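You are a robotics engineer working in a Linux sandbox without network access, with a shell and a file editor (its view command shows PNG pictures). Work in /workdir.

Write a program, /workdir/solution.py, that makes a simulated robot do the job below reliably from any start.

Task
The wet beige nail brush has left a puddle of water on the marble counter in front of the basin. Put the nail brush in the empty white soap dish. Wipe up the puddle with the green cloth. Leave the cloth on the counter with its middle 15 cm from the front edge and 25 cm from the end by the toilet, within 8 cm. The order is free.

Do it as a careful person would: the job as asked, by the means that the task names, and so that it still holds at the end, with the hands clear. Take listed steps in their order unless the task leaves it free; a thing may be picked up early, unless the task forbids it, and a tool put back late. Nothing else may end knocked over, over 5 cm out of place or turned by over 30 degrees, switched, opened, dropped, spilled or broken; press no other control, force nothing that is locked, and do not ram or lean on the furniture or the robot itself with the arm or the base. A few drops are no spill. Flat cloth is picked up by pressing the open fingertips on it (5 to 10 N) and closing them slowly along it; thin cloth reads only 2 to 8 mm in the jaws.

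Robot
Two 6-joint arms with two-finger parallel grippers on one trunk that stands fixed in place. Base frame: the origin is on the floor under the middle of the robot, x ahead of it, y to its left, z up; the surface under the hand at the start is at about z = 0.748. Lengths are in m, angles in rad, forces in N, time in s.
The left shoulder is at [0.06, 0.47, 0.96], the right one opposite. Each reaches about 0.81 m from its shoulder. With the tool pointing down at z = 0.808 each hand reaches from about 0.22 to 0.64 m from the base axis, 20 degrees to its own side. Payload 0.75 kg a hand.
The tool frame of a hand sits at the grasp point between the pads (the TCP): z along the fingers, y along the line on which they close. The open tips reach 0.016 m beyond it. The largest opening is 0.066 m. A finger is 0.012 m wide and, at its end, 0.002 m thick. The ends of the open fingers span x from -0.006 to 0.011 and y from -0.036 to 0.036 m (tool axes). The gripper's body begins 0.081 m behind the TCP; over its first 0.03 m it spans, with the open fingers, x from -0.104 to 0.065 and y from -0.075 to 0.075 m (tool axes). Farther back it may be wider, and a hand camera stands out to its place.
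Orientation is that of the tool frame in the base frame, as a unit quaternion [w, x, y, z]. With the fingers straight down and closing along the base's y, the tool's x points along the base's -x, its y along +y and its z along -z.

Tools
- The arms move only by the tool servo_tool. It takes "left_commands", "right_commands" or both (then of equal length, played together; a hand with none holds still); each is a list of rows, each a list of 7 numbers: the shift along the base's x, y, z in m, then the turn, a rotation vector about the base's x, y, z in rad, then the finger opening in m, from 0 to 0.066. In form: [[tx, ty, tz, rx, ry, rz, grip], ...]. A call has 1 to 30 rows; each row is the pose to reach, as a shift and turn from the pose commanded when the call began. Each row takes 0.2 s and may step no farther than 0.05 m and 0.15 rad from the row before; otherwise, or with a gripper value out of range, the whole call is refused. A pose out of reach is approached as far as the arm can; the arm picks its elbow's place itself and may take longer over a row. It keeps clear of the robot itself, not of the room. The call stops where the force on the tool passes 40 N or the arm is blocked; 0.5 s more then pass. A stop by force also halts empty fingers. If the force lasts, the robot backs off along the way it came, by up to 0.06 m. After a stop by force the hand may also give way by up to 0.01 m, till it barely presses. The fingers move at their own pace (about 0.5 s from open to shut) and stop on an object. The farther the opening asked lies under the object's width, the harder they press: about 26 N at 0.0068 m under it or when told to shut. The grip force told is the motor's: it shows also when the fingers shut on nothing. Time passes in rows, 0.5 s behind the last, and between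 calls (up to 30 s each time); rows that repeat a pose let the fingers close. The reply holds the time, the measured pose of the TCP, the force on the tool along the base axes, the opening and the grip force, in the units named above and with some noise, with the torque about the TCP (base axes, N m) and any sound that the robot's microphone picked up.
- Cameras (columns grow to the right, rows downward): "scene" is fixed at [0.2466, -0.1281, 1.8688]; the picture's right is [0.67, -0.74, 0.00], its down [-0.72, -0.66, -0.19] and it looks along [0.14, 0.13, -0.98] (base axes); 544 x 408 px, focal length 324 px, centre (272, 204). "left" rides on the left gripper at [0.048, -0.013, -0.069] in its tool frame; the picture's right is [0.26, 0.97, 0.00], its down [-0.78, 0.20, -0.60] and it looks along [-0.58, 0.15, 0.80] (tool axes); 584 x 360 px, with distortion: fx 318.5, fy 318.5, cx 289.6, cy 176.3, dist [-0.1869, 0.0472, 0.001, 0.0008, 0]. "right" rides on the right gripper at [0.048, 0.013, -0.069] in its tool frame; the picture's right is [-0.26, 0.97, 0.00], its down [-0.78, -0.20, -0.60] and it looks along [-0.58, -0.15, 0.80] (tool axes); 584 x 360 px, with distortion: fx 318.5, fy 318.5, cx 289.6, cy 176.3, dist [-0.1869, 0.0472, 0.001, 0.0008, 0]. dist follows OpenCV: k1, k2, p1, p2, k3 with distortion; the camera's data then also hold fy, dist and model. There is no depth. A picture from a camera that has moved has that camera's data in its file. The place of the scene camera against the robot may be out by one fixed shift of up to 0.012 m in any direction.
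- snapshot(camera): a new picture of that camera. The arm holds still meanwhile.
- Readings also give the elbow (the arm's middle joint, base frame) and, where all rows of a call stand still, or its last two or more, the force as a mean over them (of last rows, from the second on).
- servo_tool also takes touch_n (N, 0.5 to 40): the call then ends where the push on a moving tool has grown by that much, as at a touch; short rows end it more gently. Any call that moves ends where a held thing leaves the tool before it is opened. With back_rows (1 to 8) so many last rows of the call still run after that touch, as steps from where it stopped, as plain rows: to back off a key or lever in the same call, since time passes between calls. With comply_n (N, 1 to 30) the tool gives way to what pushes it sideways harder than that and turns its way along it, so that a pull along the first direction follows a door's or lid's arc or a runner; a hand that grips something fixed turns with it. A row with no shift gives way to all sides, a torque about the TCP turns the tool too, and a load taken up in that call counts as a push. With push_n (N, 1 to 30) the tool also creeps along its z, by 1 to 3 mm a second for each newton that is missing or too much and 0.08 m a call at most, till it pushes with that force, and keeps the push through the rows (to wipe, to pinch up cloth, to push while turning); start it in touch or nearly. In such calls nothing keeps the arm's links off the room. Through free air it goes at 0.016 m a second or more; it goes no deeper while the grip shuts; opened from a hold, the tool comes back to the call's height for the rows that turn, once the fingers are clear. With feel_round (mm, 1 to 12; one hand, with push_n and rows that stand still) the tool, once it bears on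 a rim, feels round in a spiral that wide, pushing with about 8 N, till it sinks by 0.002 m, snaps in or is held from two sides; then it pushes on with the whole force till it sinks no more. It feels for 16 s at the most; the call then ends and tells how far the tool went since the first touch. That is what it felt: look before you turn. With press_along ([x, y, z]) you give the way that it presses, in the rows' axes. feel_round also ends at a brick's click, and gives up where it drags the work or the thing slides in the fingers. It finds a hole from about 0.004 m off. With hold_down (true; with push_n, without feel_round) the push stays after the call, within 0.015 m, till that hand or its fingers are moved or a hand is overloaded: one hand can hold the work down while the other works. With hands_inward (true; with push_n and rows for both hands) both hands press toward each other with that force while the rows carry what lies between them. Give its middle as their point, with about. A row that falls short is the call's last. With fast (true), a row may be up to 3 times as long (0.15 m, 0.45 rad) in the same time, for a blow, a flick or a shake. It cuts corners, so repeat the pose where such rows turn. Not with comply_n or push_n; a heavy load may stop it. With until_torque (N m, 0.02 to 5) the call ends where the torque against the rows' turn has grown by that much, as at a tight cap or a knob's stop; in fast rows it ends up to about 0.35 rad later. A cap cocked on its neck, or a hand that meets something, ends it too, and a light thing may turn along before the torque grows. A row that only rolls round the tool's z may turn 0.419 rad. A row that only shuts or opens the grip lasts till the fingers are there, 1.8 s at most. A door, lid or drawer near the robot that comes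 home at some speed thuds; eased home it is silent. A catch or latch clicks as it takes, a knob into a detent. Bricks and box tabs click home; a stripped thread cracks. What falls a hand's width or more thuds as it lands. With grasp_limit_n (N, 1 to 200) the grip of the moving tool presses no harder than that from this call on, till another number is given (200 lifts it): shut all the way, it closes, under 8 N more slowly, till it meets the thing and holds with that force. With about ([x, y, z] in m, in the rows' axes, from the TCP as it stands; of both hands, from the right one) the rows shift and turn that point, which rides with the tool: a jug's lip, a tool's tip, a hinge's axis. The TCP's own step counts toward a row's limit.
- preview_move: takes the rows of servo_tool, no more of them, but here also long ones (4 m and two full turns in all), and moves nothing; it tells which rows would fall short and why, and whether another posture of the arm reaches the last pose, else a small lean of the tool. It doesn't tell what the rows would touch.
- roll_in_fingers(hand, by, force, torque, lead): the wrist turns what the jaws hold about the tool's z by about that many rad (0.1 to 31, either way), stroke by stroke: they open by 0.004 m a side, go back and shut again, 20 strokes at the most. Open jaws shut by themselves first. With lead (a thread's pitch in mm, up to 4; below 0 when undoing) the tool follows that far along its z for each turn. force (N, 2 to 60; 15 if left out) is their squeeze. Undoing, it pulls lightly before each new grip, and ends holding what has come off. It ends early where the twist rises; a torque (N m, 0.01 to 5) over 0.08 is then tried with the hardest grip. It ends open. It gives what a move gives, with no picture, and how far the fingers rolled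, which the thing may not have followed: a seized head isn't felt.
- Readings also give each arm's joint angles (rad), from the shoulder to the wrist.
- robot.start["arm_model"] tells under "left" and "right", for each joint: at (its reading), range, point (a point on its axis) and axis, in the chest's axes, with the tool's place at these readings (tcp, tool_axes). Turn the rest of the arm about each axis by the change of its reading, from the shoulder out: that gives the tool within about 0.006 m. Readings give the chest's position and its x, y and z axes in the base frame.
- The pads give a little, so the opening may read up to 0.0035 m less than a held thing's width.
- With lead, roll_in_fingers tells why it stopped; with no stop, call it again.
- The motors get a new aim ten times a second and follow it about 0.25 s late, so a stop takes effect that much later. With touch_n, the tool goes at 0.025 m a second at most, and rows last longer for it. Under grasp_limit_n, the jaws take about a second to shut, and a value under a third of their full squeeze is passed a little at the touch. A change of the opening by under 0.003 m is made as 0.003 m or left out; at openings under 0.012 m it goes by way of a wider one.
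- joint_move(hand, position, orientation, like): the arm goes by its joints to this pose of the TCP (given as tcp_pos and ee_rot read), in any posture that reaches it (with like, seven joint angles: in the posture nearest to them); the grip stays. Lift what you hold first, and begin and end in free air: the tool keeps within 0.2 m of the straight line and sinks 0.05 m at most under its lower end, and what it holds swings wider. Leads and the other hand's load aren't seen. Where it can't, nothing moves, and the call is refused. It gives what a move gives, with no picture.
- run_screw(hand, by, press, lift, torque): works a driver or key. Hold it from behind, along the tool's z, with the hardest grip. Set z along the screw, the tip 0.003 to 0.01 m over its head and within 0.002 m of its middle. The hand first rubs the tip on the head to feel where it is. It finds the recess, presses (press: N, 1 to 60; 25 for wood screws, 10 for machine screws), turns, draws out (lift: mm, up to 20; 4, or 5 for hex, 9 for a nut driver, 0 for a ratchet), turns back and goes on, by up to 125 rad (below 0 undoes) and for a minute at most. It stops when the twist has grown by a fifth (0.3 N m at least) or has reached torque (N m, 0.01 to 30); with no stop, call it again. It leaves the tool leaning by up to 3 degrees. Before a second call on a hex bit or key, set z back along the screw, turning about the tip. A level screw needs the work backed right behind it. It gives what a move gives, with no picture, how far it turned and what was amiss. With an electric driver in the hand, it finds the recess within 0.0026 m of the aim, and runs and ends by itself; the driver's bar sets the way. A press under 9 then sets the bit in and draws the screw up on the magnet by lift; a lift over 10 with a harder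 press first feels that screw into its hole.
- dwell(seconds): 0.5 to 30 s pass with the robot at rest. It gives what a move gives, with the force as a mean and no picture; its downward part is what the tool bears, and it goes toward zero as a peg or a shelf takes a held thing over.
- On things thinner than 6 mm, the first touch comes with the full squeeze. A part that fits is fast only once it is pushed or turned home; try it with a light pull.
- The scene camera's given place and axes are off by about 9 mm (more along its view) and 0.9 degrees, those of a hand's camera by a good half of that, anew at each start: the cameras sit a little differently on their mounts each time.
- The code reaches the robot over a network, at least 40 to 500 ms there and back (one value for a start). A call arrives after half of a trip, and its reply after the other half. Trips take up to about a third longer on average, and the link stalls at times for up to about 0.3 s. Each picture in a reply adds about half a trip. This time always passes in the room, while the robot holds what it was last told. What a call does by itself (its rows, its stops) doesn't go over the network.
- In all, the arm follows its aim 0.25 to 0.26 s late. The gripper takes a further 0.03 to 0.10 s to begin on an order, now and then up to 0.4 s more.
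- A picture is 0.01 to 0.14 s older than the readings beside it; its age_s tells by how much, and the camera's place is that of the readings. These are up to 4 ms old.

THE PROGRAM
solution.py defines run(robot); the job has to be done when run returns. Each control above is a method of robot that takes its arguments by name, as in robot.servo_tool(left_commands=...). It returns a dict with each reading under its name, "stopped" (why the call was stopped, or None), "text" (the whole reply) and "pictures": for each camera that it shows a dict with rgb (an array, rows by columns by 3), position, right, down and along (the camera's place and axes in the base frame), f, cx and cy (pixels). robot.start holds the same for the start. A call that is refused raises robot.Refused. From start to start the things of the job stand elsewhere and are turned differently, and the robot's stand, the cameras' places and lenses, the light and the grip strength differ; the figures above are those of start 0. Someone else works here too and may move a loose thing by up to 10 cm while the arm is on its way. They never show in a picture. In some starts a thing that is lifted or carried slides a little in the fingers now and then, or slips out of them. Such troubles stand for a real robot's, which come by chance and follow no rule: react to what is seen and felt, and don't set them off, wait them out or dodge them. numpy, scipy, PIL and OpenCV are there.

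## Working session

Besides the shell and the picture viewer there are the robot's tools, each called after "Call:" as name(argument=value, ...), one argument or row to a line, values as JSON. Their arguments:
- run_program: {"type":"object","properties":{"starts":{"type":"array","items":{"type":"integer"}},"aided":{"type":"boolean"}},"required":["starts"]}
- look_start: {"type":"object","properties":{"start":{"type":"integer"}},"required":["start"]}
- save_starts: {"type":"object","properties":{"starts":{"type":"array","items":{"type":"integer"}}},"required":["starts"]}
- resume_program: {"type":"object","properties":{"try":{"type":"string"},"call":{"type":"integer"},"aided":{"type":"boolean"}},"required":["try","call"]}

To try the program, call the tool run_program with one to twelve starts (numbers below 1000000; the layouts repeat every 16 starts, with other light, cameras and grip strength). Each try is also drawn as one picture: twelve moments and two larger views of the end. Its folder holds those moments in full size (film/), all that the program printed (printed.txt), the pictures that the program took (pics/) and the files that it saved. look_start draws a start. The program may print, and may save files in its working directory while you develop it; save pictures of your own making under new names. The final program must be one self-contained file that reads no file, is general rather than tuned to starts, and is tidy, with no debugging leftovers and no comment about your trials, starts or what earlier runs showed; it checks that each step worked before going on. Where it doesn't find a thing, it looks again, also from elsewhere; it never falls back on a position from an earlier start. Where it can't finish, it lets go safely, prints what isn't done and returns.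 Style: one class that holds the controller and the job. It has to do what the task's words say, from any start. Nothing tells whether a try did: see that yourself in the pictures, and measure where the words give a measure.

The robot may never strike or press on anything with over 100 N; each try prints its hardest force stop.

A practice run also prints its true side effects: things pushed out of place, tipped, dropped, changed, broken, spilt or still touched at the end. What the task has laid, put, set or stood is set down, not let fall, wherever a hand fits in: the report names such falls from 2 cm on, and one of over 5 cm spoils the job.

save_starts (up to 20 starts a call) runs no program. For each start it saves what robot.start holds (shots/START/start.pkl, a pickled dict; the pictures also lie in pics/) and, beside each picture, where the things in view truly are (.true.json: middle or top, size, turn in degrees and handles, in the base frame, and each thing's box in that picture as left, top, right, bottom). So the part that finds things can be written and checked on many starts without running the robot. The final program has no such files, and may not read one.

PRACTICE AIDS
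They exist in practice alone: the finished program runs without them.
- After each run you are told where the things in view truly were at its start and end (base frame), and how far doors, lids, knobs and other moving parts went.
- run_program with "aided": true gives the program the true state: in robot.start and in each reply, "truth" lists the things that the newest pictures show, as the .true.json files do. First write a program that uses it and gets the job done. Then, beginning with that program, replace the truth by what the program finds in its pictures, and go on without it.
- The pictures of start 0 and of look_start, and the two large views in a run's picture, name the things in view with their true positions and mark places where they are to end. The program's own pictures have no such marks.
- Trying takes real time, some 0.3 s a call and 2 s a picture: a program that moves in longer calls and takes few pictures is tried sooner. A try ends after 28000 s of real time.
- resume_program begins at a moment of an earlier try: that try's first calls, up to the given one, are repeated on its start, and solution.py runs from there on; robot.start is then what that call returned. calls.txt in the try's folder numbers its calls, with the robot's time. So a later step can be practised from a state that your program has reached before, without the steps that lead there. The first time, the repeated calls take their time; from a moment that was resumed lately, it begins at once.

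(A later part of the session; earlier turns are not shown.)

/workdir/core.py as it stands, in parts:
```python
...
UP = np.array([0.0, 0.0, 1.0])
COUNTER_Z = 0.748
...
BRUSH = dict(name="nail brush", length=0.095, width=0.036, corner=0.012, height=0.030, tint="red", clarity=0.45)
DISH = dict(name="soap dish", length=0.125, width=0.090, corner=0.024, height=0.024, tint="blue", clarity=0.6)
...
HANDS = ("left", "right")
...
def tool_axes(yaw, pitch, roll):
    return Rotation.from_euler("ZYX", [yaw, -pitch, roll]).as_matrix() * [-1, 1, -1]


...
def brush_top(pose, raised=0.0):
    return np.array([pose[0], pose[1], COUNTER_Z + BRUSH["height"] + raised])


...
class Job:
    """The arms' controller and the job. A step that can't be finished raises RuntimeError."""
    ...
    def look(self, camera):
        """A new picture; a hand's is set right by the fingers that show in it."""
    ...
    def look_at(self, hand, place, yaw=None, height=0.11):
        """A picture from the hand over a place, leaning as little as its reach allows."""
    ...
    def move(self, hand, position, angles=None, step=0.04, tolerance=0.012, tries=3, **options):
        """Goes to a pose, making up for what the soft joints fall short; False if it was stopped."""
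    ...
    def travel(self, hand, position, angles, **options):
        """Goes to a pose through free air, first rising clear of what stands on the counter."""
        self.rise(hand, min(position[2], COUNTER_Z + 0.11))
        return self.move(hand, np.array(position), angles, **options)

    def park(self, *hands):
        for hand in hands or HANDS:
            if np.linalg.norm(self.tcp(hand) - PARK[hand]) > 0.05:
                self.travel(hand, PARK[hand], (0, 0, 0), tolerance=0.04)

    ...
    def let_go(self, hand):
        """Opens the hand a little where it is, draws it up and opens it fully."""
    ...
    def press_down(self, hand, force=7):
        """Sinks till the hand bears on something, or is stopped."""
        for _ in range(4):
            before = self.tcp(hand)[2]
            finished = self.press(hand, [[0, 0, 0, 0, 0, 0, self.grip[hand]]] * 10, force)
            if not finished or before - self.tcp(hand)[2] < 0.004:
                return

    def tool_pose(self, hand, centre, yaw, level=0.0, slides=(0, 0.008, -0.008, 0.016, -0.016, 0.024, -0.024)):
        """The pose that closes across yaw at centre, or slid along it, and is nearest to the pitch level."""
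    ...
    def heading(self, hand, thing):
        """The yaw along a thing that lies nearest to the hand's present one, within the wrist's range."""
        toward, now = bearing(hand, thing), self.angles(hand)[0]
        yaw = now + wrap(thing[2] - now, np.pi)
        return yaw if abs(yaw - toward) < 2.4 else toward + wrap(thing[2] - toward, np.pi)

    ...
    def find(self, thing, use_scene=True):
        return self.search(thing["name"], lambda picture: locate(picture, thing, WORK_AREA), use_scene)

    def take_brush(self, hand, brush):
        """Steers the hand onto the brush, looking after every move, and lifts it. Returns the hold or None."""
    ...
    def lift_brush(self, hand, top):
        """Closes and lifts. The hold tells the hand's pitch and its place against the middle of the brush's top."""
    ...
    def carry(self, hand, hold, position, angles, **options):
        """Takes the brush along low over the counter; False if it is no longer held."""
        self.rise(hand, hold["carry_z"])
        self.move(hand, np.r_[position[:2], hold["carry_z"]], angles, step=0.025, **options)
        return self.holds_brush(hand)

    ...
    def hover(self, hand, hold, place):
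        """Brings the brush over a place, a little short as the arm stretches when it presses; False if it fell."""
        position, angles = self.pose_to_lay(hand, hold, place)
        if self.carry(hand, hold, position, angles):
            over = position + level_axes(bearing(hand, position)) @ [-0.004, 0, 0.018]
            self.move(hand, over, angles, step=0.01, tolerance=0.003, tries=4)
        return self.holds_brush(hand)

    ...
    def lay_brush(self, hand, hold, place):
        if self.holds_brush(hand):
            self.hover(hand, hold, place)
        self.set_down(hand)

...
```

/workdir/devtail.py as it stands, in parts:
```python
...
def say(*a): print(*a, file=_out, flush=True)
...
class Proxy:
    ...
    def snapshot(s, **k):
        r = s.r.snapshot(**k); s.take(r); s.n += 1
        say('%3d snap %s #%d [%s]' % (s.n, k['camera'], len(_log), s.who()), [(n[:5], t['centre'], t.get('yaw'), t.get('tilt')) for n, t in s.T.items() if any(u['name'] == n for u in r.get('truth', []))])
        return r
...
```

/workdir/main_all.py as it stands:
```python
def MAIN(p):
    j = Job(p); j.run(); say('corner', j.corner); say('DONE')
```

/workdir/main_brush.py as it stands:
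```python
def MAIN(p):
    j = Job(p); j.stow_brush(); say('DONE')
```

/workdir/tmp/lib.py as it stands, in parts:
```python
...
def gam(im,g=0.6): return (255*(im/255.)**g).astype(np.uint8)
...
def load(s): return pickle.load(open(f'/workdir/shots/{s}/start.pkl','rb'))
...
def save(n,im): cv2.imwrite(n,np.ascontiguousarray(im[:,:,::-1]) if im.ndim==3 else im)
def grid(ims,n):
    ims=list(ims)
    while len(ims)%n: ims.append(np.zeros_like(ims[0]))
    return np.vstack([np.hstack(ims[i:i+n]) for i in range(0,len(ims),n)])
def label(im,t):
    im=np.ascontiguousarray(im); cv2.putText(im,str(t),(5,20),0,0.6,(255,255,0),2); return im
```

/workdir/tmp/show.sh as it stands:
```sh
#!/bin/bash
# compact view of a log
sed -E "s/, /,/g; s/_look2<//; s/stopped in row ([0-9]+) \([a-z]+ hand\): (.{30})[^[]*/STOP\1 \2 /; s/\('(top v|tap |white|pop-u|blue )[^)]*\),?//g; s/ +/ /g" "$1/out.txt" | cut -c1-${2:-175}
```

View /workdir/tmp/v2.png

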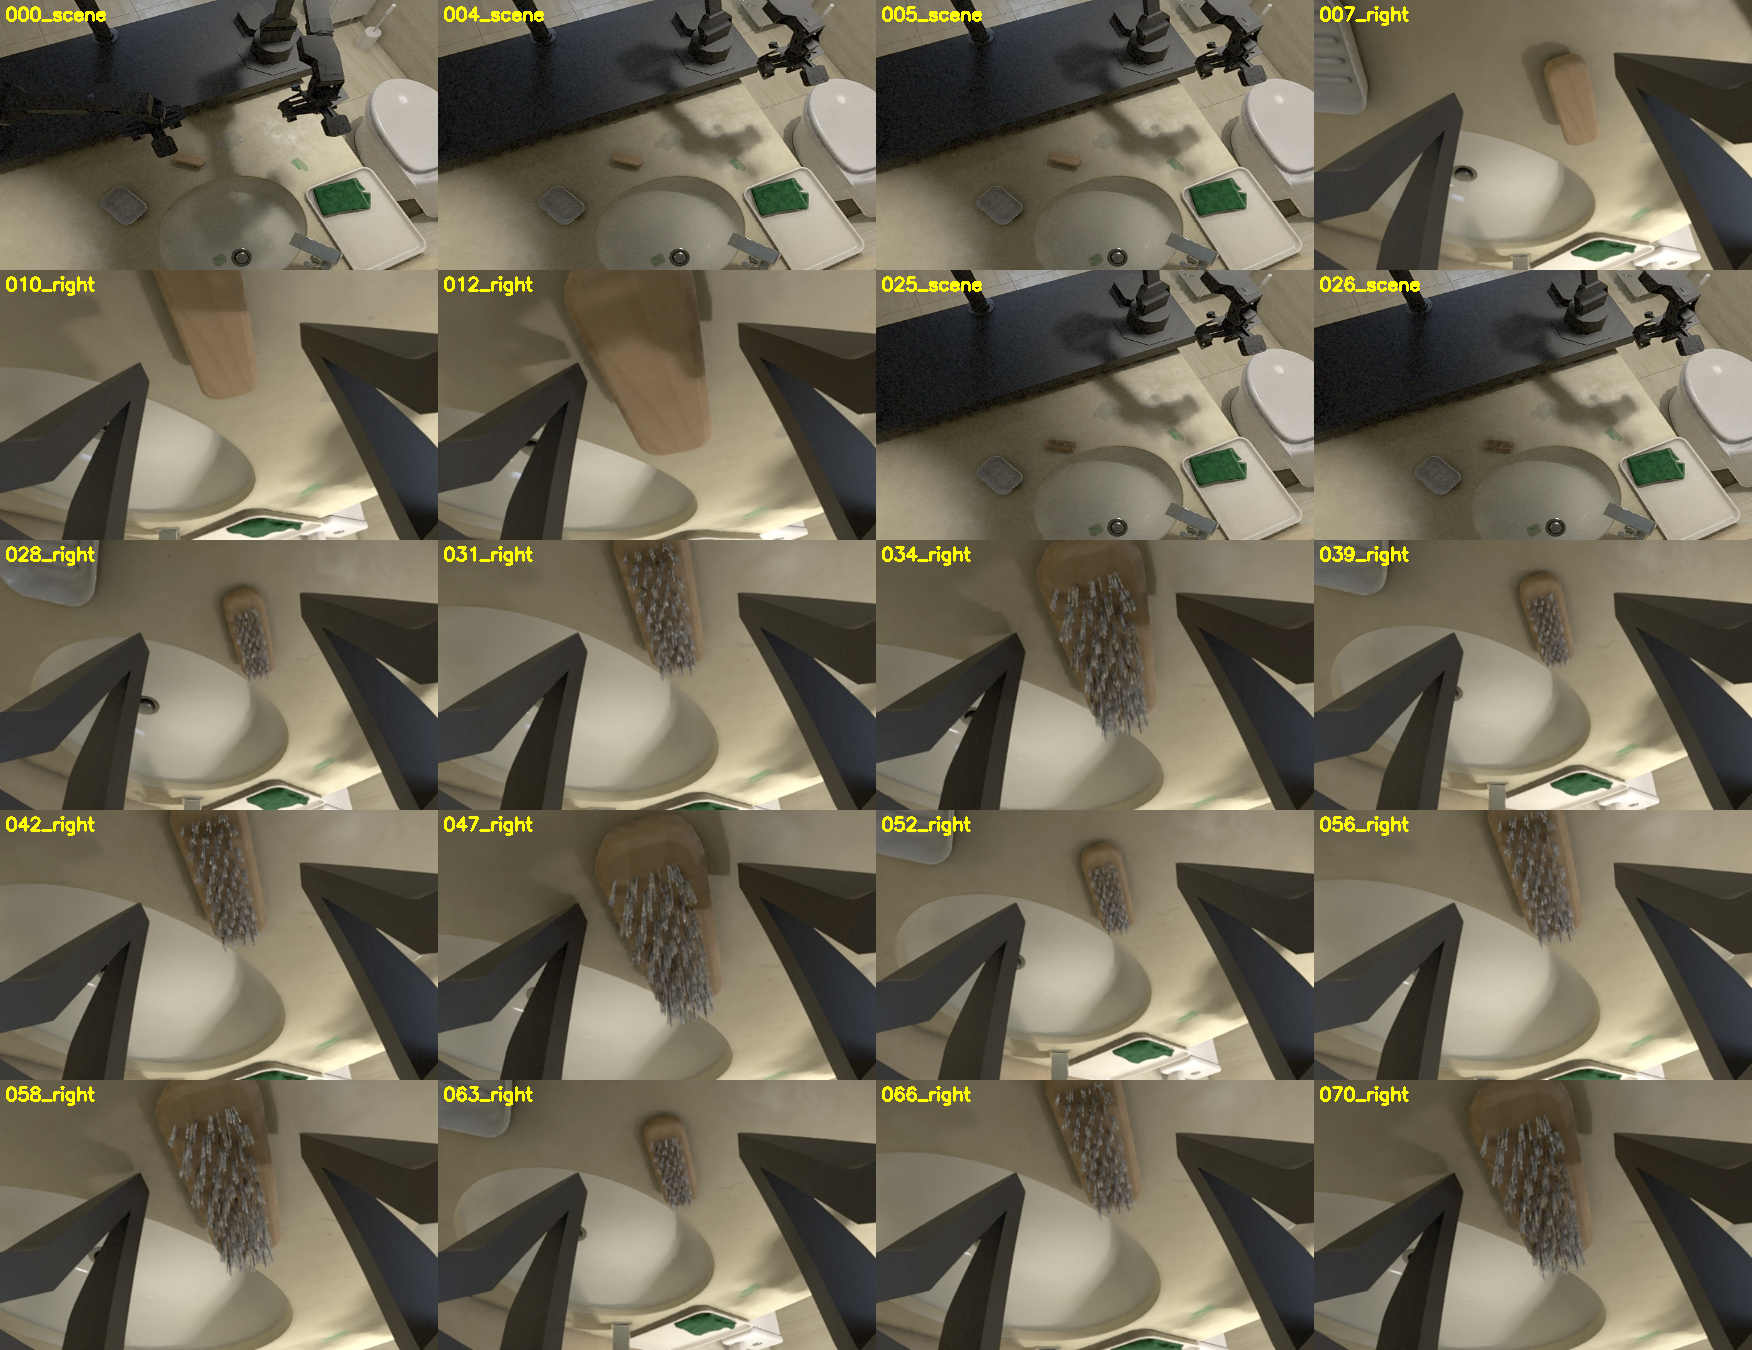

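```bash
cd /workdir && python - <<'E'
import json
print([t for t in json.load(open('shots/0/pics/000_scene.true.json'))['things'] if 'brush' in t['name']])
E
cat > main_exp.py <<'E'
def MAIN(p):
    j = Job(p); j.dish = j.find(DISH); h = 'right'
    def truth():
        b = p.T['nail brush']; say('TRUTH', b); return np.array([*b['centre'][:2], np.radians(b['yaw'])])
    def views_and_grip(dz):
        j.look(h); b = truth()
        pos, ang = j.tool_pose(h, brush_top(b, dz), b[2])
        j.travel(h, pos + tool_axes(*ang) @ [0.05, 0, -0.11], ang, tolerance=0.025); j.look(h)
        j.travel(h, pos + 0.04 * UP, ang, step=0.02, tolerance=0.004); j.look(h)
        j.move(h, pos, step=0.008, tolerance=0.003); j.look(h)
        hold = j.lift_brush(h, brush_top(b, dz)); say('HOLD', hold); j.look(h)
        return hold
    hold = views_and_grip(0.0)
    if not hold: hold = views_and_grip(-0.009)
    place = np.array([0.30, -0.02, 0.0])
    j.hover(h, hold, place); j.look(h)
    # roll it onto its side
    j.move(h, np.array([0.30, -0.02, 0.81]), (0, 0, 0))
    j.move(h, np.array([0.30, -0.02, 0.80]), (0, 0, 1.0), step=0.01)
    j.press_down(h, 3); j.let_go(h); j.park(); j.look('scene'); truth()
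    hold = views_and_grip(0.0)
    if hold: j.lay_brush(h, hold, place)
    j.park(); j.look('scene'); truth(); say('DONE')
E
cat core.py devtail.py main_exp.py > solution.py
```

```text
[{'name': 'nail brush', 'centre': [0.248, -0.259, 0.765], 'size': [0.095, 0.036, 0.034], 'yaw': -167.0, 'tilt': 0, 'foot_top_z': [0.748, 0.782], 'box': [287, 273, 308, 301]}]
```

Call:
resume_program(
  try="022_start126",
  call=19,
  aided=true,
)

```text
start 126: the program ran to its end; ended at 31 s after 0 calls; force stops 0; side effects: none; picture: runs/023_start126/film.png
truly, at the start (base frame, m): nail brush middle [0.346, 0.073, 0.765], turned -129.0 degrees; soap dish top [0.424, -0.157, 0.758], turned -155.0 degrees; green cloth middle [0.638, 0.422, 0.76], its own corners [[0.647, 0.51, 0.752], [0.696, 0.467, 0.754], [0.662, 0.517, 0.752], [0.618, 0.451, 0.757]], 21% lying open; counter front strip top [0.285, -0.15, 0.748], turned -90.0 degrees; soap dish middle [0.424, -0.157, 0.76], turned -155.0 degrees; white tray middle [0.73, 0.45, 0.756], turned -88.0 degrees
truly, at the end (base frame, m): nail brush middle [0.391, 0.039, 0.765], turned -121.0 degrees; soap dish top [0.424, -0.157, 0.758], turned -155.0 degrees; green cloth middle [0.638, 0.422, 0.76], its own corners [[0.647, 0.51, 0.752], [0.696, 0.467, 0.754], [0.662, 0.517, 0.752], [0.618, 0.451, 0.757]], 21% lying open; counter front strip top [0.285, -0.15, 0.748], turned -90.0 degrees; blue cloth middle [0.559, -0.684, 0.749], its own corners [[0.412, -0.829, 0.749], [0.693, -0.831, 0.749], [0.701, -0.548, 0.749], [0.42, -0.545, 0.749]], 100% lying open
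truly, parts that move: pop-up drain stopper slides from 0 (shut) to 10 (open) mm: -0 at the start, -0 to -0 on the way, -0 at the end
y", line 883, in MAIN
    j = Job(p); j.dish = j.find(DISH); h = 'right'
  File "solution.py", line 316, in __init__
    self.votes = {hand: mount_votes(robot.start["pictures"][hand], self.tcp(hand), self.axes(hand))
                                    ~~~~~~~~~~~~~~~~~~~~~~~^^^^^^
KeyError: 'left'
```

```bash
cd /workdir && cat >> devtail.py <<'E'
def fresh(p):
    if not all(h in p.start.get('pictures', {}) for h in HANDS):
        p.start = dict(p.start, pictures={h: p.r.snapshot(camera=h)['pictures'][h] for h in HANDS})
    return p
E
sed -i 's/Job(p)/Job(fresh(p))/' main_exp.py main_brush.py main_all.py; cat core.py devtail.py main_exp.py > solution.py
```

```text
(no output)
```

Call:
resume_program(
  try="022_start126",
  call=19,
  aided=true,
)

```text
start 126: the program ran to its end; ended at 94 s after 49 calls; force stops 0; side effects: none; picture: runs/024_start126/film.png
truly, at the start (base frame, m): nail brush middle [0.346, 0.073, 0.765], turned -129.0 degrees; soap dish top [0.424, -0.157, 0.758], turned -155.0 degrees; green cloth middle [0.638, 0.422, 0.76], its own corners [[0.647, 0.51, 0.752], [0.696, 0.467, 0.754], [0.662, 0.517, 0.752], [0.618, 0.451, 0.757]], 21% lying open; counter front strip top [0.285, -0.15, 0.748], turned -90.0 degrees; soap dish middle [0.424, -0.157, 0.76], turned -155.0 degrees; white tray middle [0.73, 0.45, 0.756], turned -88.0 degrees
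truly, at the end (base frame, m): nail brush middle [0.293, 0.025, 0.765], turned -160.0 degrees; soap dish top [0.424, -0.157, 0.758], turned -155.0 degrees; green cloth middle [0.638, 0.422, 0.76], its own corners [[0.647, 0.51, 0.752], [0.696, 0.467, 0.754], [0.662, 0.517, 0.752], [0.618, 0.451, 0.757]], 21% lying open; counter front strip top [0.285, -0.15, 0.748], turned -90.0 degrees; blue cloth middle [0.559, -0.684, 0.749], its own corners [[0.412, -0.829, 0.749], [0.693, -0.831, 0.749], [0.701, -0.548, 0.749], [0.42, -0.545, 0.749]], 100% lying open
truly, parts that move: pop-up drain stopper slides from 0 (shut) to 10 (open) mm: -0 at the start, -0 to -0 on the way, -0 at the end
```

```bash
cd /workdir/tmp && ./show.sh ../runs/024_start126 200 | sed -E "s/\('(green|soap)[^)]*\),?//g; s/'name': 'nail brush',//" ; cat > vl.py <<'E'
import sys,pickle,numpy as np,cv2
from lib import *
log=pickle.load(open(f'../runs/{sys.argv[1]}/log.pkl','rb'))
a,b=(int(sys.argv[2]),int(sys.argv[3])) if len(sys.argv)>2 else (0,99)
ims=[label(cv2.resize(gam(e[1]['rgb']),(438,270)),f"#{i} tilt {e[3].get('nail brush',{}).get('tilt')}") for i,e in list(enumerate(log))[a:b]]
save('v2.png',grid(ims,4))
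E
python vl.py 024_start126
```

```text
 1 snap scene #0 [search<find] [('nail ',[0.391,0.039,0.765],-121.0,180),]
 dish [0.416,-0.176] 22 shown 0.98 sight 1.00
 2 snap right #1 [] [('nail ',[0.391,0.039,0.765],-121.0,180),]
TRUTH {'centre': [0.391,0.039,0.765],'size': [0.095,0.036,0.034],'yaw': -121.0,'tilt': 180,'foot_top_z': [0.748,0.782]}
 3 36.2 r n16 d[0.055,0.619,-0.115] -> [0.3537,-0.0272,0.8819] [58,10,0] F[-10.0,-15.0,-1.0] gap 0.0661 [move<travel] 3s
 4 snap right #2 [] [('nail ',[0.391,0.039,0.765],-121.0,180),]
 5 38.1 r n5 d[0.037,0.066,-0.063] -> [0.392,0.0363,0.8179] [59,11,0] F[-14.0,-22.0,1.0] gap 0.0661 [move<travel] 2s
 6 snap right #3 [] [('nail ',[0.391,0.039,0.765],-121.0,180),]
 7 40.3 r n6 d[-0.001,0.003,-0.04] -> [0.3916,0.0403,0.7789] [59,11,0] F[-8.0,-12.0,4.0] gap 0.0661 [move] 2s
 8 snap right #4 [] [('nail ',[0.391,0.039,0.765],-121.0,180),]
 9 42.2 r n1 d[0.0,0.0,0.0] -> [0.3917,0.0409,0.7778] [59,11,0] F[-14.0,-22.0,4.0] gap 0.0350 inhand [-2.0,-0.0,-13.0] tilt 180 [set_grip<lift_brush] 2s
 10 43.4 r n3 d[0.0,0.0,0.048] -> [0.3882,0.0362,0.7973] [59,8,0] F[8.0,11.0,-6.0] gap 0.0350 inhand [-3.0,-0.0,-12.0] tilt 178 [move<rise<lift_brush] 1s
 11 44.6 r n2 d[0.004,0.005,0.029] -> [0.3911,0.0419,0.8277] [59,11,0] F[5.0,7.0,-7.0] gap 0.0350 inhand [-2.0,-1.0,-13.0] tilt 180 [move<rise<lift_brush] 1s
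HOLD {'top': array([0.391,0.039,0.778]),'pitch': np.float64(0.19715438960898468),'slide': np.float64(0.001990421076761472),'above': np.float64(-0.00019999999999997797),'carry_z': 0.826}
 12 snap right #5 [] [('nail ',[0.391,0.04,0.815],-121.0,180),]
 13 47.1 r n8 d[-0.089,-0.062,-0.009] -> [0.3066,-0.0166,0.8312] [0,13,-1] F[8.0,18.0,-6.0] gap 0.0350 inhand [0.0,-1.0,-13.0] tilt 177 [move<carry<hover] 2s
 14 48.5 r n4 d[-0.007,-0.007,-0.035] -> [0.2976,-0.023,0.8058] [0,12,0] F[5.0,12.0,-2.0] gap 0.0350 inhand [-1.0,-1.0,-13.0] tilt 179 [move<hover] 1s
 15 49.6 r n2 d[0.002,-0.001,-0.01] -> [0.3006,-0.0231,0.8047] [0,11,0] F[-4.0,-6.0,3.0] gap 0.0350 inhand [0.0,-1.0,-13.0] tilt 179 [move<hover] 1s
 16 50.4 r n1 d[-0.001,-0.0,-0.009] -> [0.3,-0.0243,0.7939] [0,11,0] F[-7.0,-13.0,3.0] gap 0.0350 inhand [-0.0,-1.0,-13.0] tilt 179 [move<hover] 1s
 17 snap right #6 [] [('nail ',[0.3,-0.025,0.781],-180.0,179),]
 18 51.6 r n2 d[0.0,0.004,0.016] -> [0.3007,-0.0195,0.8102] [0,0,0] F[-9.0,-16.0,2.0] gap 0.0350 inhand [-4.0,-1.0,-12.0] tilt 169 [move] 1s
 19 54.0 r n8 d[-0.001,-0.001,-0.01] -> [0.3006,-0.0172,0.8027] [0,0,57] F[2.0,3.0,4.0] gap 0.0350 inhand [-1.0,13.0,-4.0] tilt 121 [move] 2s
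 20 56.6 r n10 d[0.0,0.0,0.0] -> [0.2986,-0.0198,0.7779] [0,0,57] F[-7.0,-9.0,11.0] gap 0.0350 inhand [-1.0,13.0,-4.0] tilt 121 [press_down] 3s
 21 59.3 r n10 d[0.0,0.0,0.0] -> [0.2991,-0.0189,0.778] [0,0,57] F[-4.0,-6.0,10.0] gap 0.0350 inhand [-0.0,13.0,-4.0] tilt 121 [press_down] 2s
 22 60.7 r n1 d[0.0,0.0,0.0] -> [0.2992,-0.0187,0.7783] [0,0,57] F[-0.0,-0.0,2.0] gap 0.0522 [set_grip<let_go] 1s
 23 62.0 r n3 d[0.0,0.0,0.04] -> [0.2988,-0.0204,0.8006] [0,-1,56] F[8.0,8.0,-10.0] gap 0.0528 [move<rise<let_go] 1s
 24 62.8 r n1 d[0.0,0.002,0.018] -> [0.2991,-0.0182,0.8188] [0,0,57] F[9.0,8.0,-10.0] gap 0.0528 [move<rise<let_go] 1s
 25 64.7 r n1 d[0.0,0.0,0.0] -> [0.2995,-0.018,0.8192] [0,0,57] F[0.0,-0.0,2.0] gap 0.0661 [set_grip<let_go] 1s
 26 65.7 r n2 d[0.0,0.0,0.039] -> [0.3009,-0.0185,0.8555] [0,0,57] F[3.0,4.0,-8.0] gap 0.0661 [move<rise<travel] 1s
 27 69.5 r n16 d[-0.001,-0.622,0.125] -> [0.3015,-0.6343,0.9978] [1,0,2] F[-8.0,7.0,-6.0] gap 0.0661 [move<travel<park] 3s
 28 snap scene #7 [] [('nail ',[0.296,0.017,0.765],-169.0,180),]
TRUTH {'centre': [0.296,0.017,0.765],'size': [0.095,0.036,0.034],'yaw': -169.0,'tilt': 180,'foot_top_z': [0.748,0.782]}
 29 snap right #8 [] [('nail ',[0.296,0.017,0.765],-169.0,180),]
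TRUTH {'centre': [0.296,0.017,0.765],'size': [0.095,0.036,0.034],'yaw': -169.0,'tilt': 180,'foot_top_z': [0.748,0.782]}
 30 74.1 r n17 d[-0.055,0.642,-0.103] -> [0.2461,0.0001,0.8911] [10,0,-1] F[-6.0,-17.0,-2.0] gap 0.0661 [move<travel] 3s
 31 snap right #9 [] [('nail ',[0.296,0.017,0.765],-169.0,180),]
 32 76.1 r n5 d[0.05,0.017,-0.076] -> [0.2932,0.0152,0.8132] [10,0,0] F[-9.0,-18.0,3.0] gap 0.0661 [move<travel] 2s
 33 76.9 r n1 d[0.003,0.002,0.005] -> [0.2967,0.0182,0.8157] [10,0,0] F[-9.0,-18.0,1.0] gap 0.0661 [move<travel] 1s
 34 snap right #10 [] [('nail ',[0.296,0.017,0.765],-169.0,180),]
 35 79.0 r n5 d[-0.001,-0.001,-0.038] -> [0.2979,0.0205,0.7858] [10,0,0] F[-0.0,-1.0,4.0] gap 0.0661 [move] 2s
 36 80.0 r n2 d[-0.002,-0.003,-0.008] -> [0.2967,0.0182,0.7773] [11,0,0] F[-2.0,-4.0,4.0] gap 0.0661 [move] 1s
 37 snap right #11 [] [('nail ',[0.296,0.017,0.765],-169.0,180),]
 38 81.9 r n1 d[0.0,0.0,0.0] -> [0.2967,0.018,0.777] [11,0,0] F[0.0,-0.0,6.0] gap 0.0350 inhand [-1.0,-1.0,-12.0] tilt 180 [set_grip<lift_brush] 2s
 39 83.1 r n3 d[0.0,0.0,0.049] -> [0.2925,0.0096,0.7999] [11,-1,-2] F[-2.0,-1.0,-9.0] gap 0.0350 inhand [-1.0,-1.0,-15.0] tilt 176 [move<rise<lift_brush] 1s
 40 84.9 r n2 d[0.004,0.008,0.026] -> [0.2968,0.0197,0.8256] [11,0,0] F[-4.0,-7.0,0.0] gap 0.0000 STOP2 the held thing left the tool; [move<rise<lift_brush] 2s
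 41 86.3 r n1 d[0.0,0.0,0.0] -> [0.2968,0.0198,0.8258] [11,0,0] F[-3.0,-6.0,0.0] gap 0.0399 inhand [-3.0,6.0,-61.0] tilt 180 [set_grip<let_go<lift_brush] 1s
 42 87.6 r n3 d[0.0,0.0,0.04] -> [0.2955,0.017,0.8476] [11,0,-1] F[-0.0,-2.0,-8.0] gap 0.0399 inhand [-1.0,8.0,-83.0] tilt 180 [move<rise<let_go] 1s
 43 88.4 r n1 d[0.001,0.003,0.018] -> [0.2971,0.0205,0.8665] [11,0,0] F[-2.0,-2.0,-8.0] gap 0.0399 inhand [-3.0,5.0,-102.0] tilt 180 [move<rise<let_go] 1s
 44 89.4 r n1 d[0.0,0.0,0.0] -> [0.2975,0.0212,0.8695] [11,0,0] F[8.0,16.0,-3.0] gap 0.0661 [set_grip<let_go<lift_brush] 1s
HOLD None
 45 snap right #12 [] [('nail ',[0.293,0.025,0.765],-160.0,180),]
 46 93.8 r n17 d[0.003,-0.661,0.115] -> [0.3029,-0.6312,1.0083] [0,1,2] F[-8.0,6.0,-6.0] gap 0.0661 [move<travel<park] 3s
 47 snap scene #13 [] [('nail ',[0.293,0.025,0.765],-160.0,180),]
TRUTH {'centre': [0.293,0.025,0.765],'size': [0.095,0.036,0.034],'yaw': -160.0,'tilt': 180,'foot_top_z': [0.748,0.782]}
DONE
```

View /workdir/tmp/v2.png

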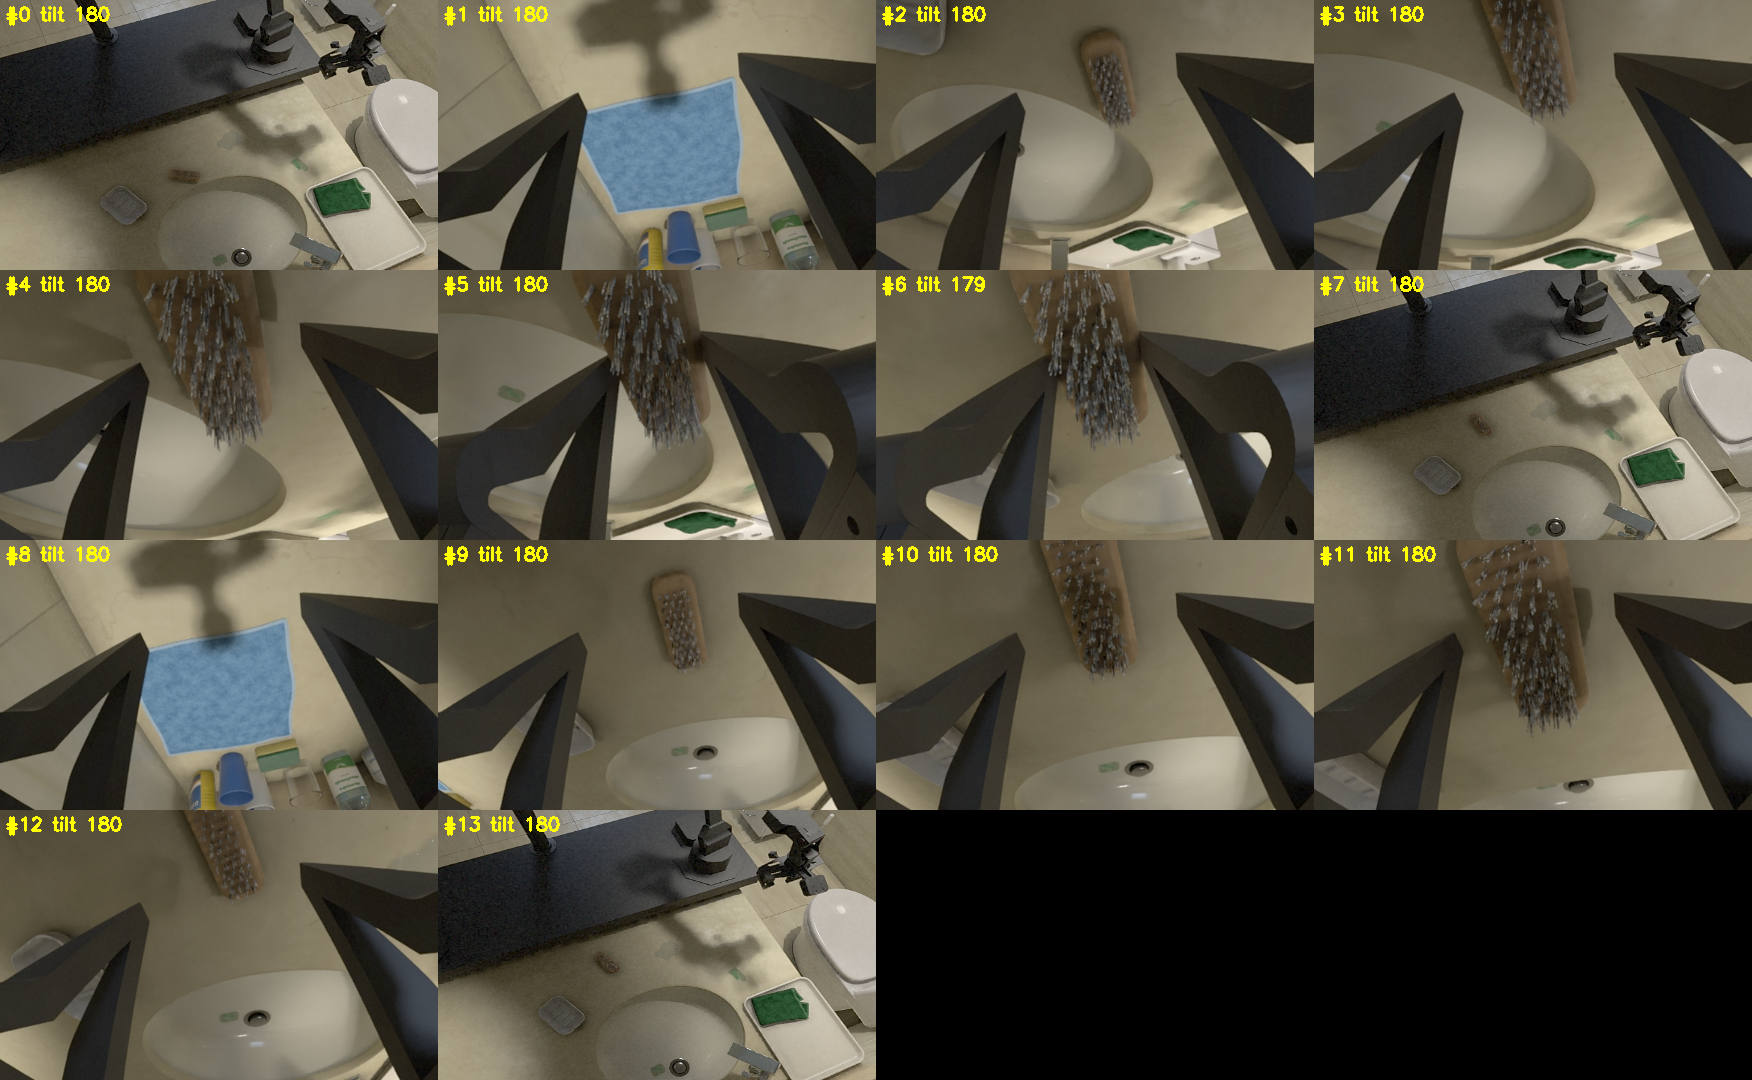

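```bash
cd /workdir && cat > main_exp.py <<'E'
def flip(j, p, roll, height=0.052):
    h = 'right'
    j.dish = j.find(DISH); hold = j.take_brush(h, j.find(BRUSH))
    place = np.array([0.30, -0.04 if j.dish[1] < -0.18 else 0.02, 0.0])
    j.carry(h, hold, place, (0, 0, 0))
    j.move(h, np.array([*place[:2], COUNTER_Z + height]), (0, 0, roll), step=0.01)
    j.press_down(h, 3); j.let_go(h); j.park()
def MAIN(p):
    j = Job(fresh(p)); h = 'right'
    def truth():
        b = p.T['nail brush']; say('TRUTH', b); return np.array([*b['centre'][:2], np.radians(b['yaw'])])
    roll = [0.8, 1.0, 1.15][int(p.start['right_tcp_pos'][1] * 1e4) % 3]; say('ROLL', roll)
    flip(j, p, roll); j.look('scene'); b = truth()
    pos, ang = j.tool_pose(h, brush_top(b, -0.008), b[2])
    j.travel(h, pos + tool_axes(*ang) @ [0.05, 0, -0.11], ang, tolerance=0.025); j.look(h)
    j.travel(h, pos + 0.04 * UP, ang, step=0.02, tolerance=0.004); j.look(h)
    j.move(h, pos, step=0.008, tolerance=0.003); j.look(h)
    hold = j.lift_brush(h, brush_top(b, -0.008)); say('HOLD', hold); j.look(h)
    if hold:
        j.lay_brush(h, hold, j.dish); j.look_at(h, j.dish, j.heading(h, j.dish))
    j.park(); j.look('scene'); truth(); say('DONE')
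E
cat core.py devtail.py main_exp.py > solution.py
```

```text
(no output)
```

Call:
run_program(
  starts=[91,77,83,59,116,119],
  aided=true,
)

```text
start 91: the program ran to its end; ended at 15 s after 8 calls; force stops 0; side effects: none; picture: runs/025_start91/film.png
truly, at the start (base frame, m): nail brush middle [0.295, 0.073, 0.765], turned 163.0 degrees; soap dish top [0.249, -0.108, 0.758], turned 6.0 degrees; green cloth middle [0.638, 0.372, 0.76], its own corners [[0.647, 0.46, 0.752], [0.696, 0.417, 0.754], [0.662, 0.467, 0.752], [0.618, 0.401, 0.757]], 21% lying open; counter front strip top [0.285, -0.2, 0.748], turned -90.0 degrees; soap dish middle [0.249, -0.108, 0.76], turned 6.0 degrees; white tray middle [0.73, 0.4, 0.756], turned -88.0 degrees
truly, at the end (base frame, m): nail brush middle [0.358, 0.127, 0.765], turned 148.0 degrees; green cloth middle [0.638, 0.372, 0.76], its own corners [[0.647, 0.46, 0.752], [0.696, 0.417, 0.754], [0.662, 0.467, 0.752], [0.618, 0.401, 0.757]], 21% lying open; soap dish middle [0.249, -0.108, 0.76], turned 6.0 degrees
 ~~~~^^^^^^^^^^^^
  File "solution.py", line 890, in flip
    j.carry(h, hold, place, (0, 0, 0))
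    ~~~~~~~^^^^^^^^^^^^^^^^^^^^^^^^^^^
  File "solution.py", line 546, in carry
    self.rise(hand, hold["carry_z"])
                    ~~~~^^^^^^^^^^^
TypeError: 'NoneType' object is not subscriptable

start 77: the program ran to its end; ended at 86 s after 57 calls; force stops 0; side effects: none; picture: runs/025_start77/film.png
truly, at the start (base frame, m): nail brush middle [0.236, -0.161, 0.765], turned -51.0 degrees; soap dish top [0.276, -0.432, 0.758], turned -145.0 degrees; green cloth middle [0.638, 0.372, 0.76], its own corners [[0.647, 0.46, 0.752], [0.696, 0.417, 0.754], [0.662, 0.467, 0.752], [0.618, 0.401, 0.757]], 21% lying open; counter front strip top [0.285, -0.2, 0.748], turned -90.0 degrees; soap dish middle [0.276, -0.432, 0.76], turned -145.0 degrees
truly, at the end (base frame, m): nail brush middle [0.285, -0.421, 0.774], turned -143.0 degrees; soap dish top [0.278, -0.429, 0.758], turned -143.0 degrees; green cloth middle [0.638, 0.372, 0.76], its own corners [[0.647, 0.46, 0.752], [0.696, 0.417, 0.754], [0.662, 0.467, 0.752], [0.618, 0.401, 0.757]], 21% lying open; counter front strip top [0.285, -0.2, 0.748], turned -90.0 degrees; soap dish middle [0.278, -0.429, 0.76], turned -143.0 degrees; blue cloth middle [0.559, -0.734, 0.749], its own corners [[0.412, -0.879, 0.749], [0.693, -0.881, 0.749], [0.701, -0.598, 0.749], [0.419, -0.595, 0.749]], 100% lying open
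truly, parts that move: pop-up drain stopper slides from 0 (shut) to 10 (open) mm: -0 at the start, -0 to -0 on the way, -0 at the end

start 83: the program ran to its end; ended at 88 s after 53 calls; force stops 0; side effects: none; picture: runs/025_start83/film.png
truly, at the start (base frame, m): nail brush middle [0.364, 0.041, 0.765], turned -26.0 degrees; soap dish top [0.394, -0.239, 0.758], turned -96.0 degrees; green cloth middle [0.688, 0.372, 0.76], its own corners [[0.697, 0.46, 0.752], [0.746, 0.417, 0.754], [0.712, 0.467, 0.752], [0.668, 0.401, 0.757]], 21% lying open; counter front strip top [0.335, -0.2, 0.748], turned -90.0 degrees; soap dish middle [0.394, -0.239, 0.76], turned -96.0 degrees
truly, at the end (base frame, m): nail brush middle [0.385, -0.261, 0.782], turned 84.0 degrees; soap dish top [0.394, -0.239, 0.758], turned -96.0 degrees; green cloth middle [0.688, 0.372, 0.76], its own corners [[0.697, 0.46, 0.752], [0.746, 0.417, 0.754], [0.712, 0.467, 0.752], [0.668, 0.401, 0.757]], 21% lying open; counter front strip top [0.335, -0.2, 0.748], turned -90.0 degrees; blue cloth middle [0.609, -0.734, 0.749], its own corners [[0.462, -0.879, 0.749], [0.743, -0.881, 0.749], [0.751, -0.598, 0.749], [0.47, -0.595, 0.749]], 100% lying open; towel ring middle [0.156, 0.385, 0.604], turned to 0.0 degrees (shut 0.0, open 100.0)
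truly, parts that move: towel ring turns from 0 (shut) to 100 (open) degrees: 0 at the start, 0 to 0 on the way, 0 at the end; pop-up drain stopper slides from 0 (shut) to 10 (open) mm: -0 at the start, -0 to -0 on the way, -0 at the end

start 59: the program ran to its end; ended at 28 s after 19 calls; force stops 0; side effects: none; picture: runs/025_start59/film.png
truly, at the start (base frame, m): nail brush middle [0.295, 0.073, 0.765], turned 163.0 degrees; soap dish top [0.249, -0.108, 0.758], turned 6.0 degrees; green cloth middle [0.638, 0.372, 0.76], its own corners [[0.647, 0.46, 0.752], [0.696, 0.417, 0.754], [0.662, 0.467, 0.752], [0.618, 0.401, 0.757]], 21% lying open; counter front strip top [0.285, -0.2, 0.748], turned -90.0 degrees; soap dish middle [0.249, -0.108, 0.76], turned 6.0 degrees; white tray middle [0.73, 0.4, 0.756], turned -88.0 degrees
truly, at the end (base frame, m): nail brush middle [0.29, 0.059, 0.765], turned 163.0 degrees; soap dish top [0.249, -0.108, 0.758], turned 6.0 degrees; green cloth middle [0.638, 0.372, 0.76], its own corners [[0.647, 0.46, 0.752], [0.696, 0.417, 0.754], [0.662, 0.467, 0.752], [0.618, 0.401, 0.757]], 21% lying open; counter front strip top [0.285, -0.2, 0.748], turned -90.0 degrees; soap dish middle [0.249, -0.108, 0.76], turned 6.0 degrees
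 ~~~~^^^^^^^^^^^^
  File "solution.py", line 890, in flip
    j.carry(h, hold, place, (0, 0, 0))
    ~~~~~~~^^^^^^^^^^^^^^^^^^^^^^^^^^^
  File "solution.py", line 546, in carry
    self.rise(hand, hold["carry_z"])
                    ~~~~^^^^^^^^^^^
TypeError: 'NoneType' object is not subscriptable

start 116: the program ran to its end; ended at 24 s after 17 calls; force stops 0; side effects: none; picture: runs/025_start116/film.png
truly, at the start (base frame, m): nail brush middle [0.34, -0.067, 0.765], turned 111.0 degrees; soap dish top [0.391, -0.265, 0.758], turned 115.0 degrees; green cloth middle [0.638, 0.372, 0.76], its own corners [[0.647, 0.46, 0.752], [0.696, 0.417, 0.754], [0.662, 0.467, 0.752], [0.618, 0.401, 0.757]], 21% lying open; counter front strip top [0.285, -0.2, 0.748], turned -90.0 degrees; soap dish middle [0.391, -0.265, 0.76], turned 115.0 degrees; white tray middle [0.73, 0.4, 0.756], turned -88.0 degrees
truly, at the end (base frame, m): nail brush middle [0.332, -0.077, 0.765], turned 113.0 degrees; soap dish top [0.391, -0.265, 0.758], turned 115.0 degrees; green cloth middle [0.638, 0.372, 0.76], its own corners [[0.647, 0.46, 0.752], [0.696, 0.417, 0.754], [0.662, 0.467, 0.752], [0.618, 0.401, 0.757]], 21% lying open; soap dish middle [0.391, -0.265, 0.76], turned 115.0 degrees
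truly, parts that move: pop-up drain stopper slides from 0 (shut) to 10 (open) mm: -0 at the start, -0 to -0 on the way, -0 at the end
 ~~~~^^^^^^^^^^^^
  File "solution.py", line 890, in flip
    j.carry(h, hold, place, (0, 0, 0))
    ~~~~~~~^^^^^^^^^^^^^^^^^^^^^^^^^^^
  File "solution.py", line 546, in carry
    self.rise(hand, hold["carry_z"])
                    ~~~~^^^^^^^^^^^
TypeError: 'NoneType' object is not subscriptable

start 119: the program ran to its end; ended at 95 s after 54 calls; force stops 0; side effects: none; picture: runs/025_start119/film.png
truly, at the start (base frame, m): nail brush middle [0.374, -0.097, 0.765], turned -129.0 degrees; soap dish top [0.376, -0.289, 0.758], turned 80.0 degrees; green cloth middle [0.638, 0.372, 0.76], its own corners [[0.647, 0.46, 0.752], [0.696, 0.417, 0.754], [0.662, 0.467, 0.752], [0.618, 0.401, 0.757]], 21% lying open; counter front strip top [0.285, -0.2, 0.748], turned -90.0 degrees; soap dish middle [0.376, -0.289, 0.76], turned 80.0 degrees
truly, at the end (base frame, m): nail brush middle [0.362, -0.293, 0.774], turned -93.0 degrees; soap dish top [0.372, -0.289, 0.758], turned 81.0 degrees; green cloth middle [0.638, 0.372, 0.76], its own corners [[0.647, 0.46, 0.752], [0.696, 0.417, 0.754], [0.662, 0.467, 0.752], [0.618, 0.401, 0.757]], 21% lying open; counter front strip top [0.285, -0.2, 0.748], turned -90.0 degrees; blue cloth middle [0.559, -0.734, 0.749], its own corners [[0.412, -0.879, 0.749], [0.693, -0.881, 0.749], [0.701, -0.598, 0.749], [0.419, -0.595, 0.749]], 100% lying open; soap dish middle [0.372, -0.289, 0.76], turned 81.0 degrees
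truly, parts that move: pop-up drain stopper slides from 0 (shut) to 10 (open) mm: -0 at the start, -0 to -0 on the way, -0 at the end
```

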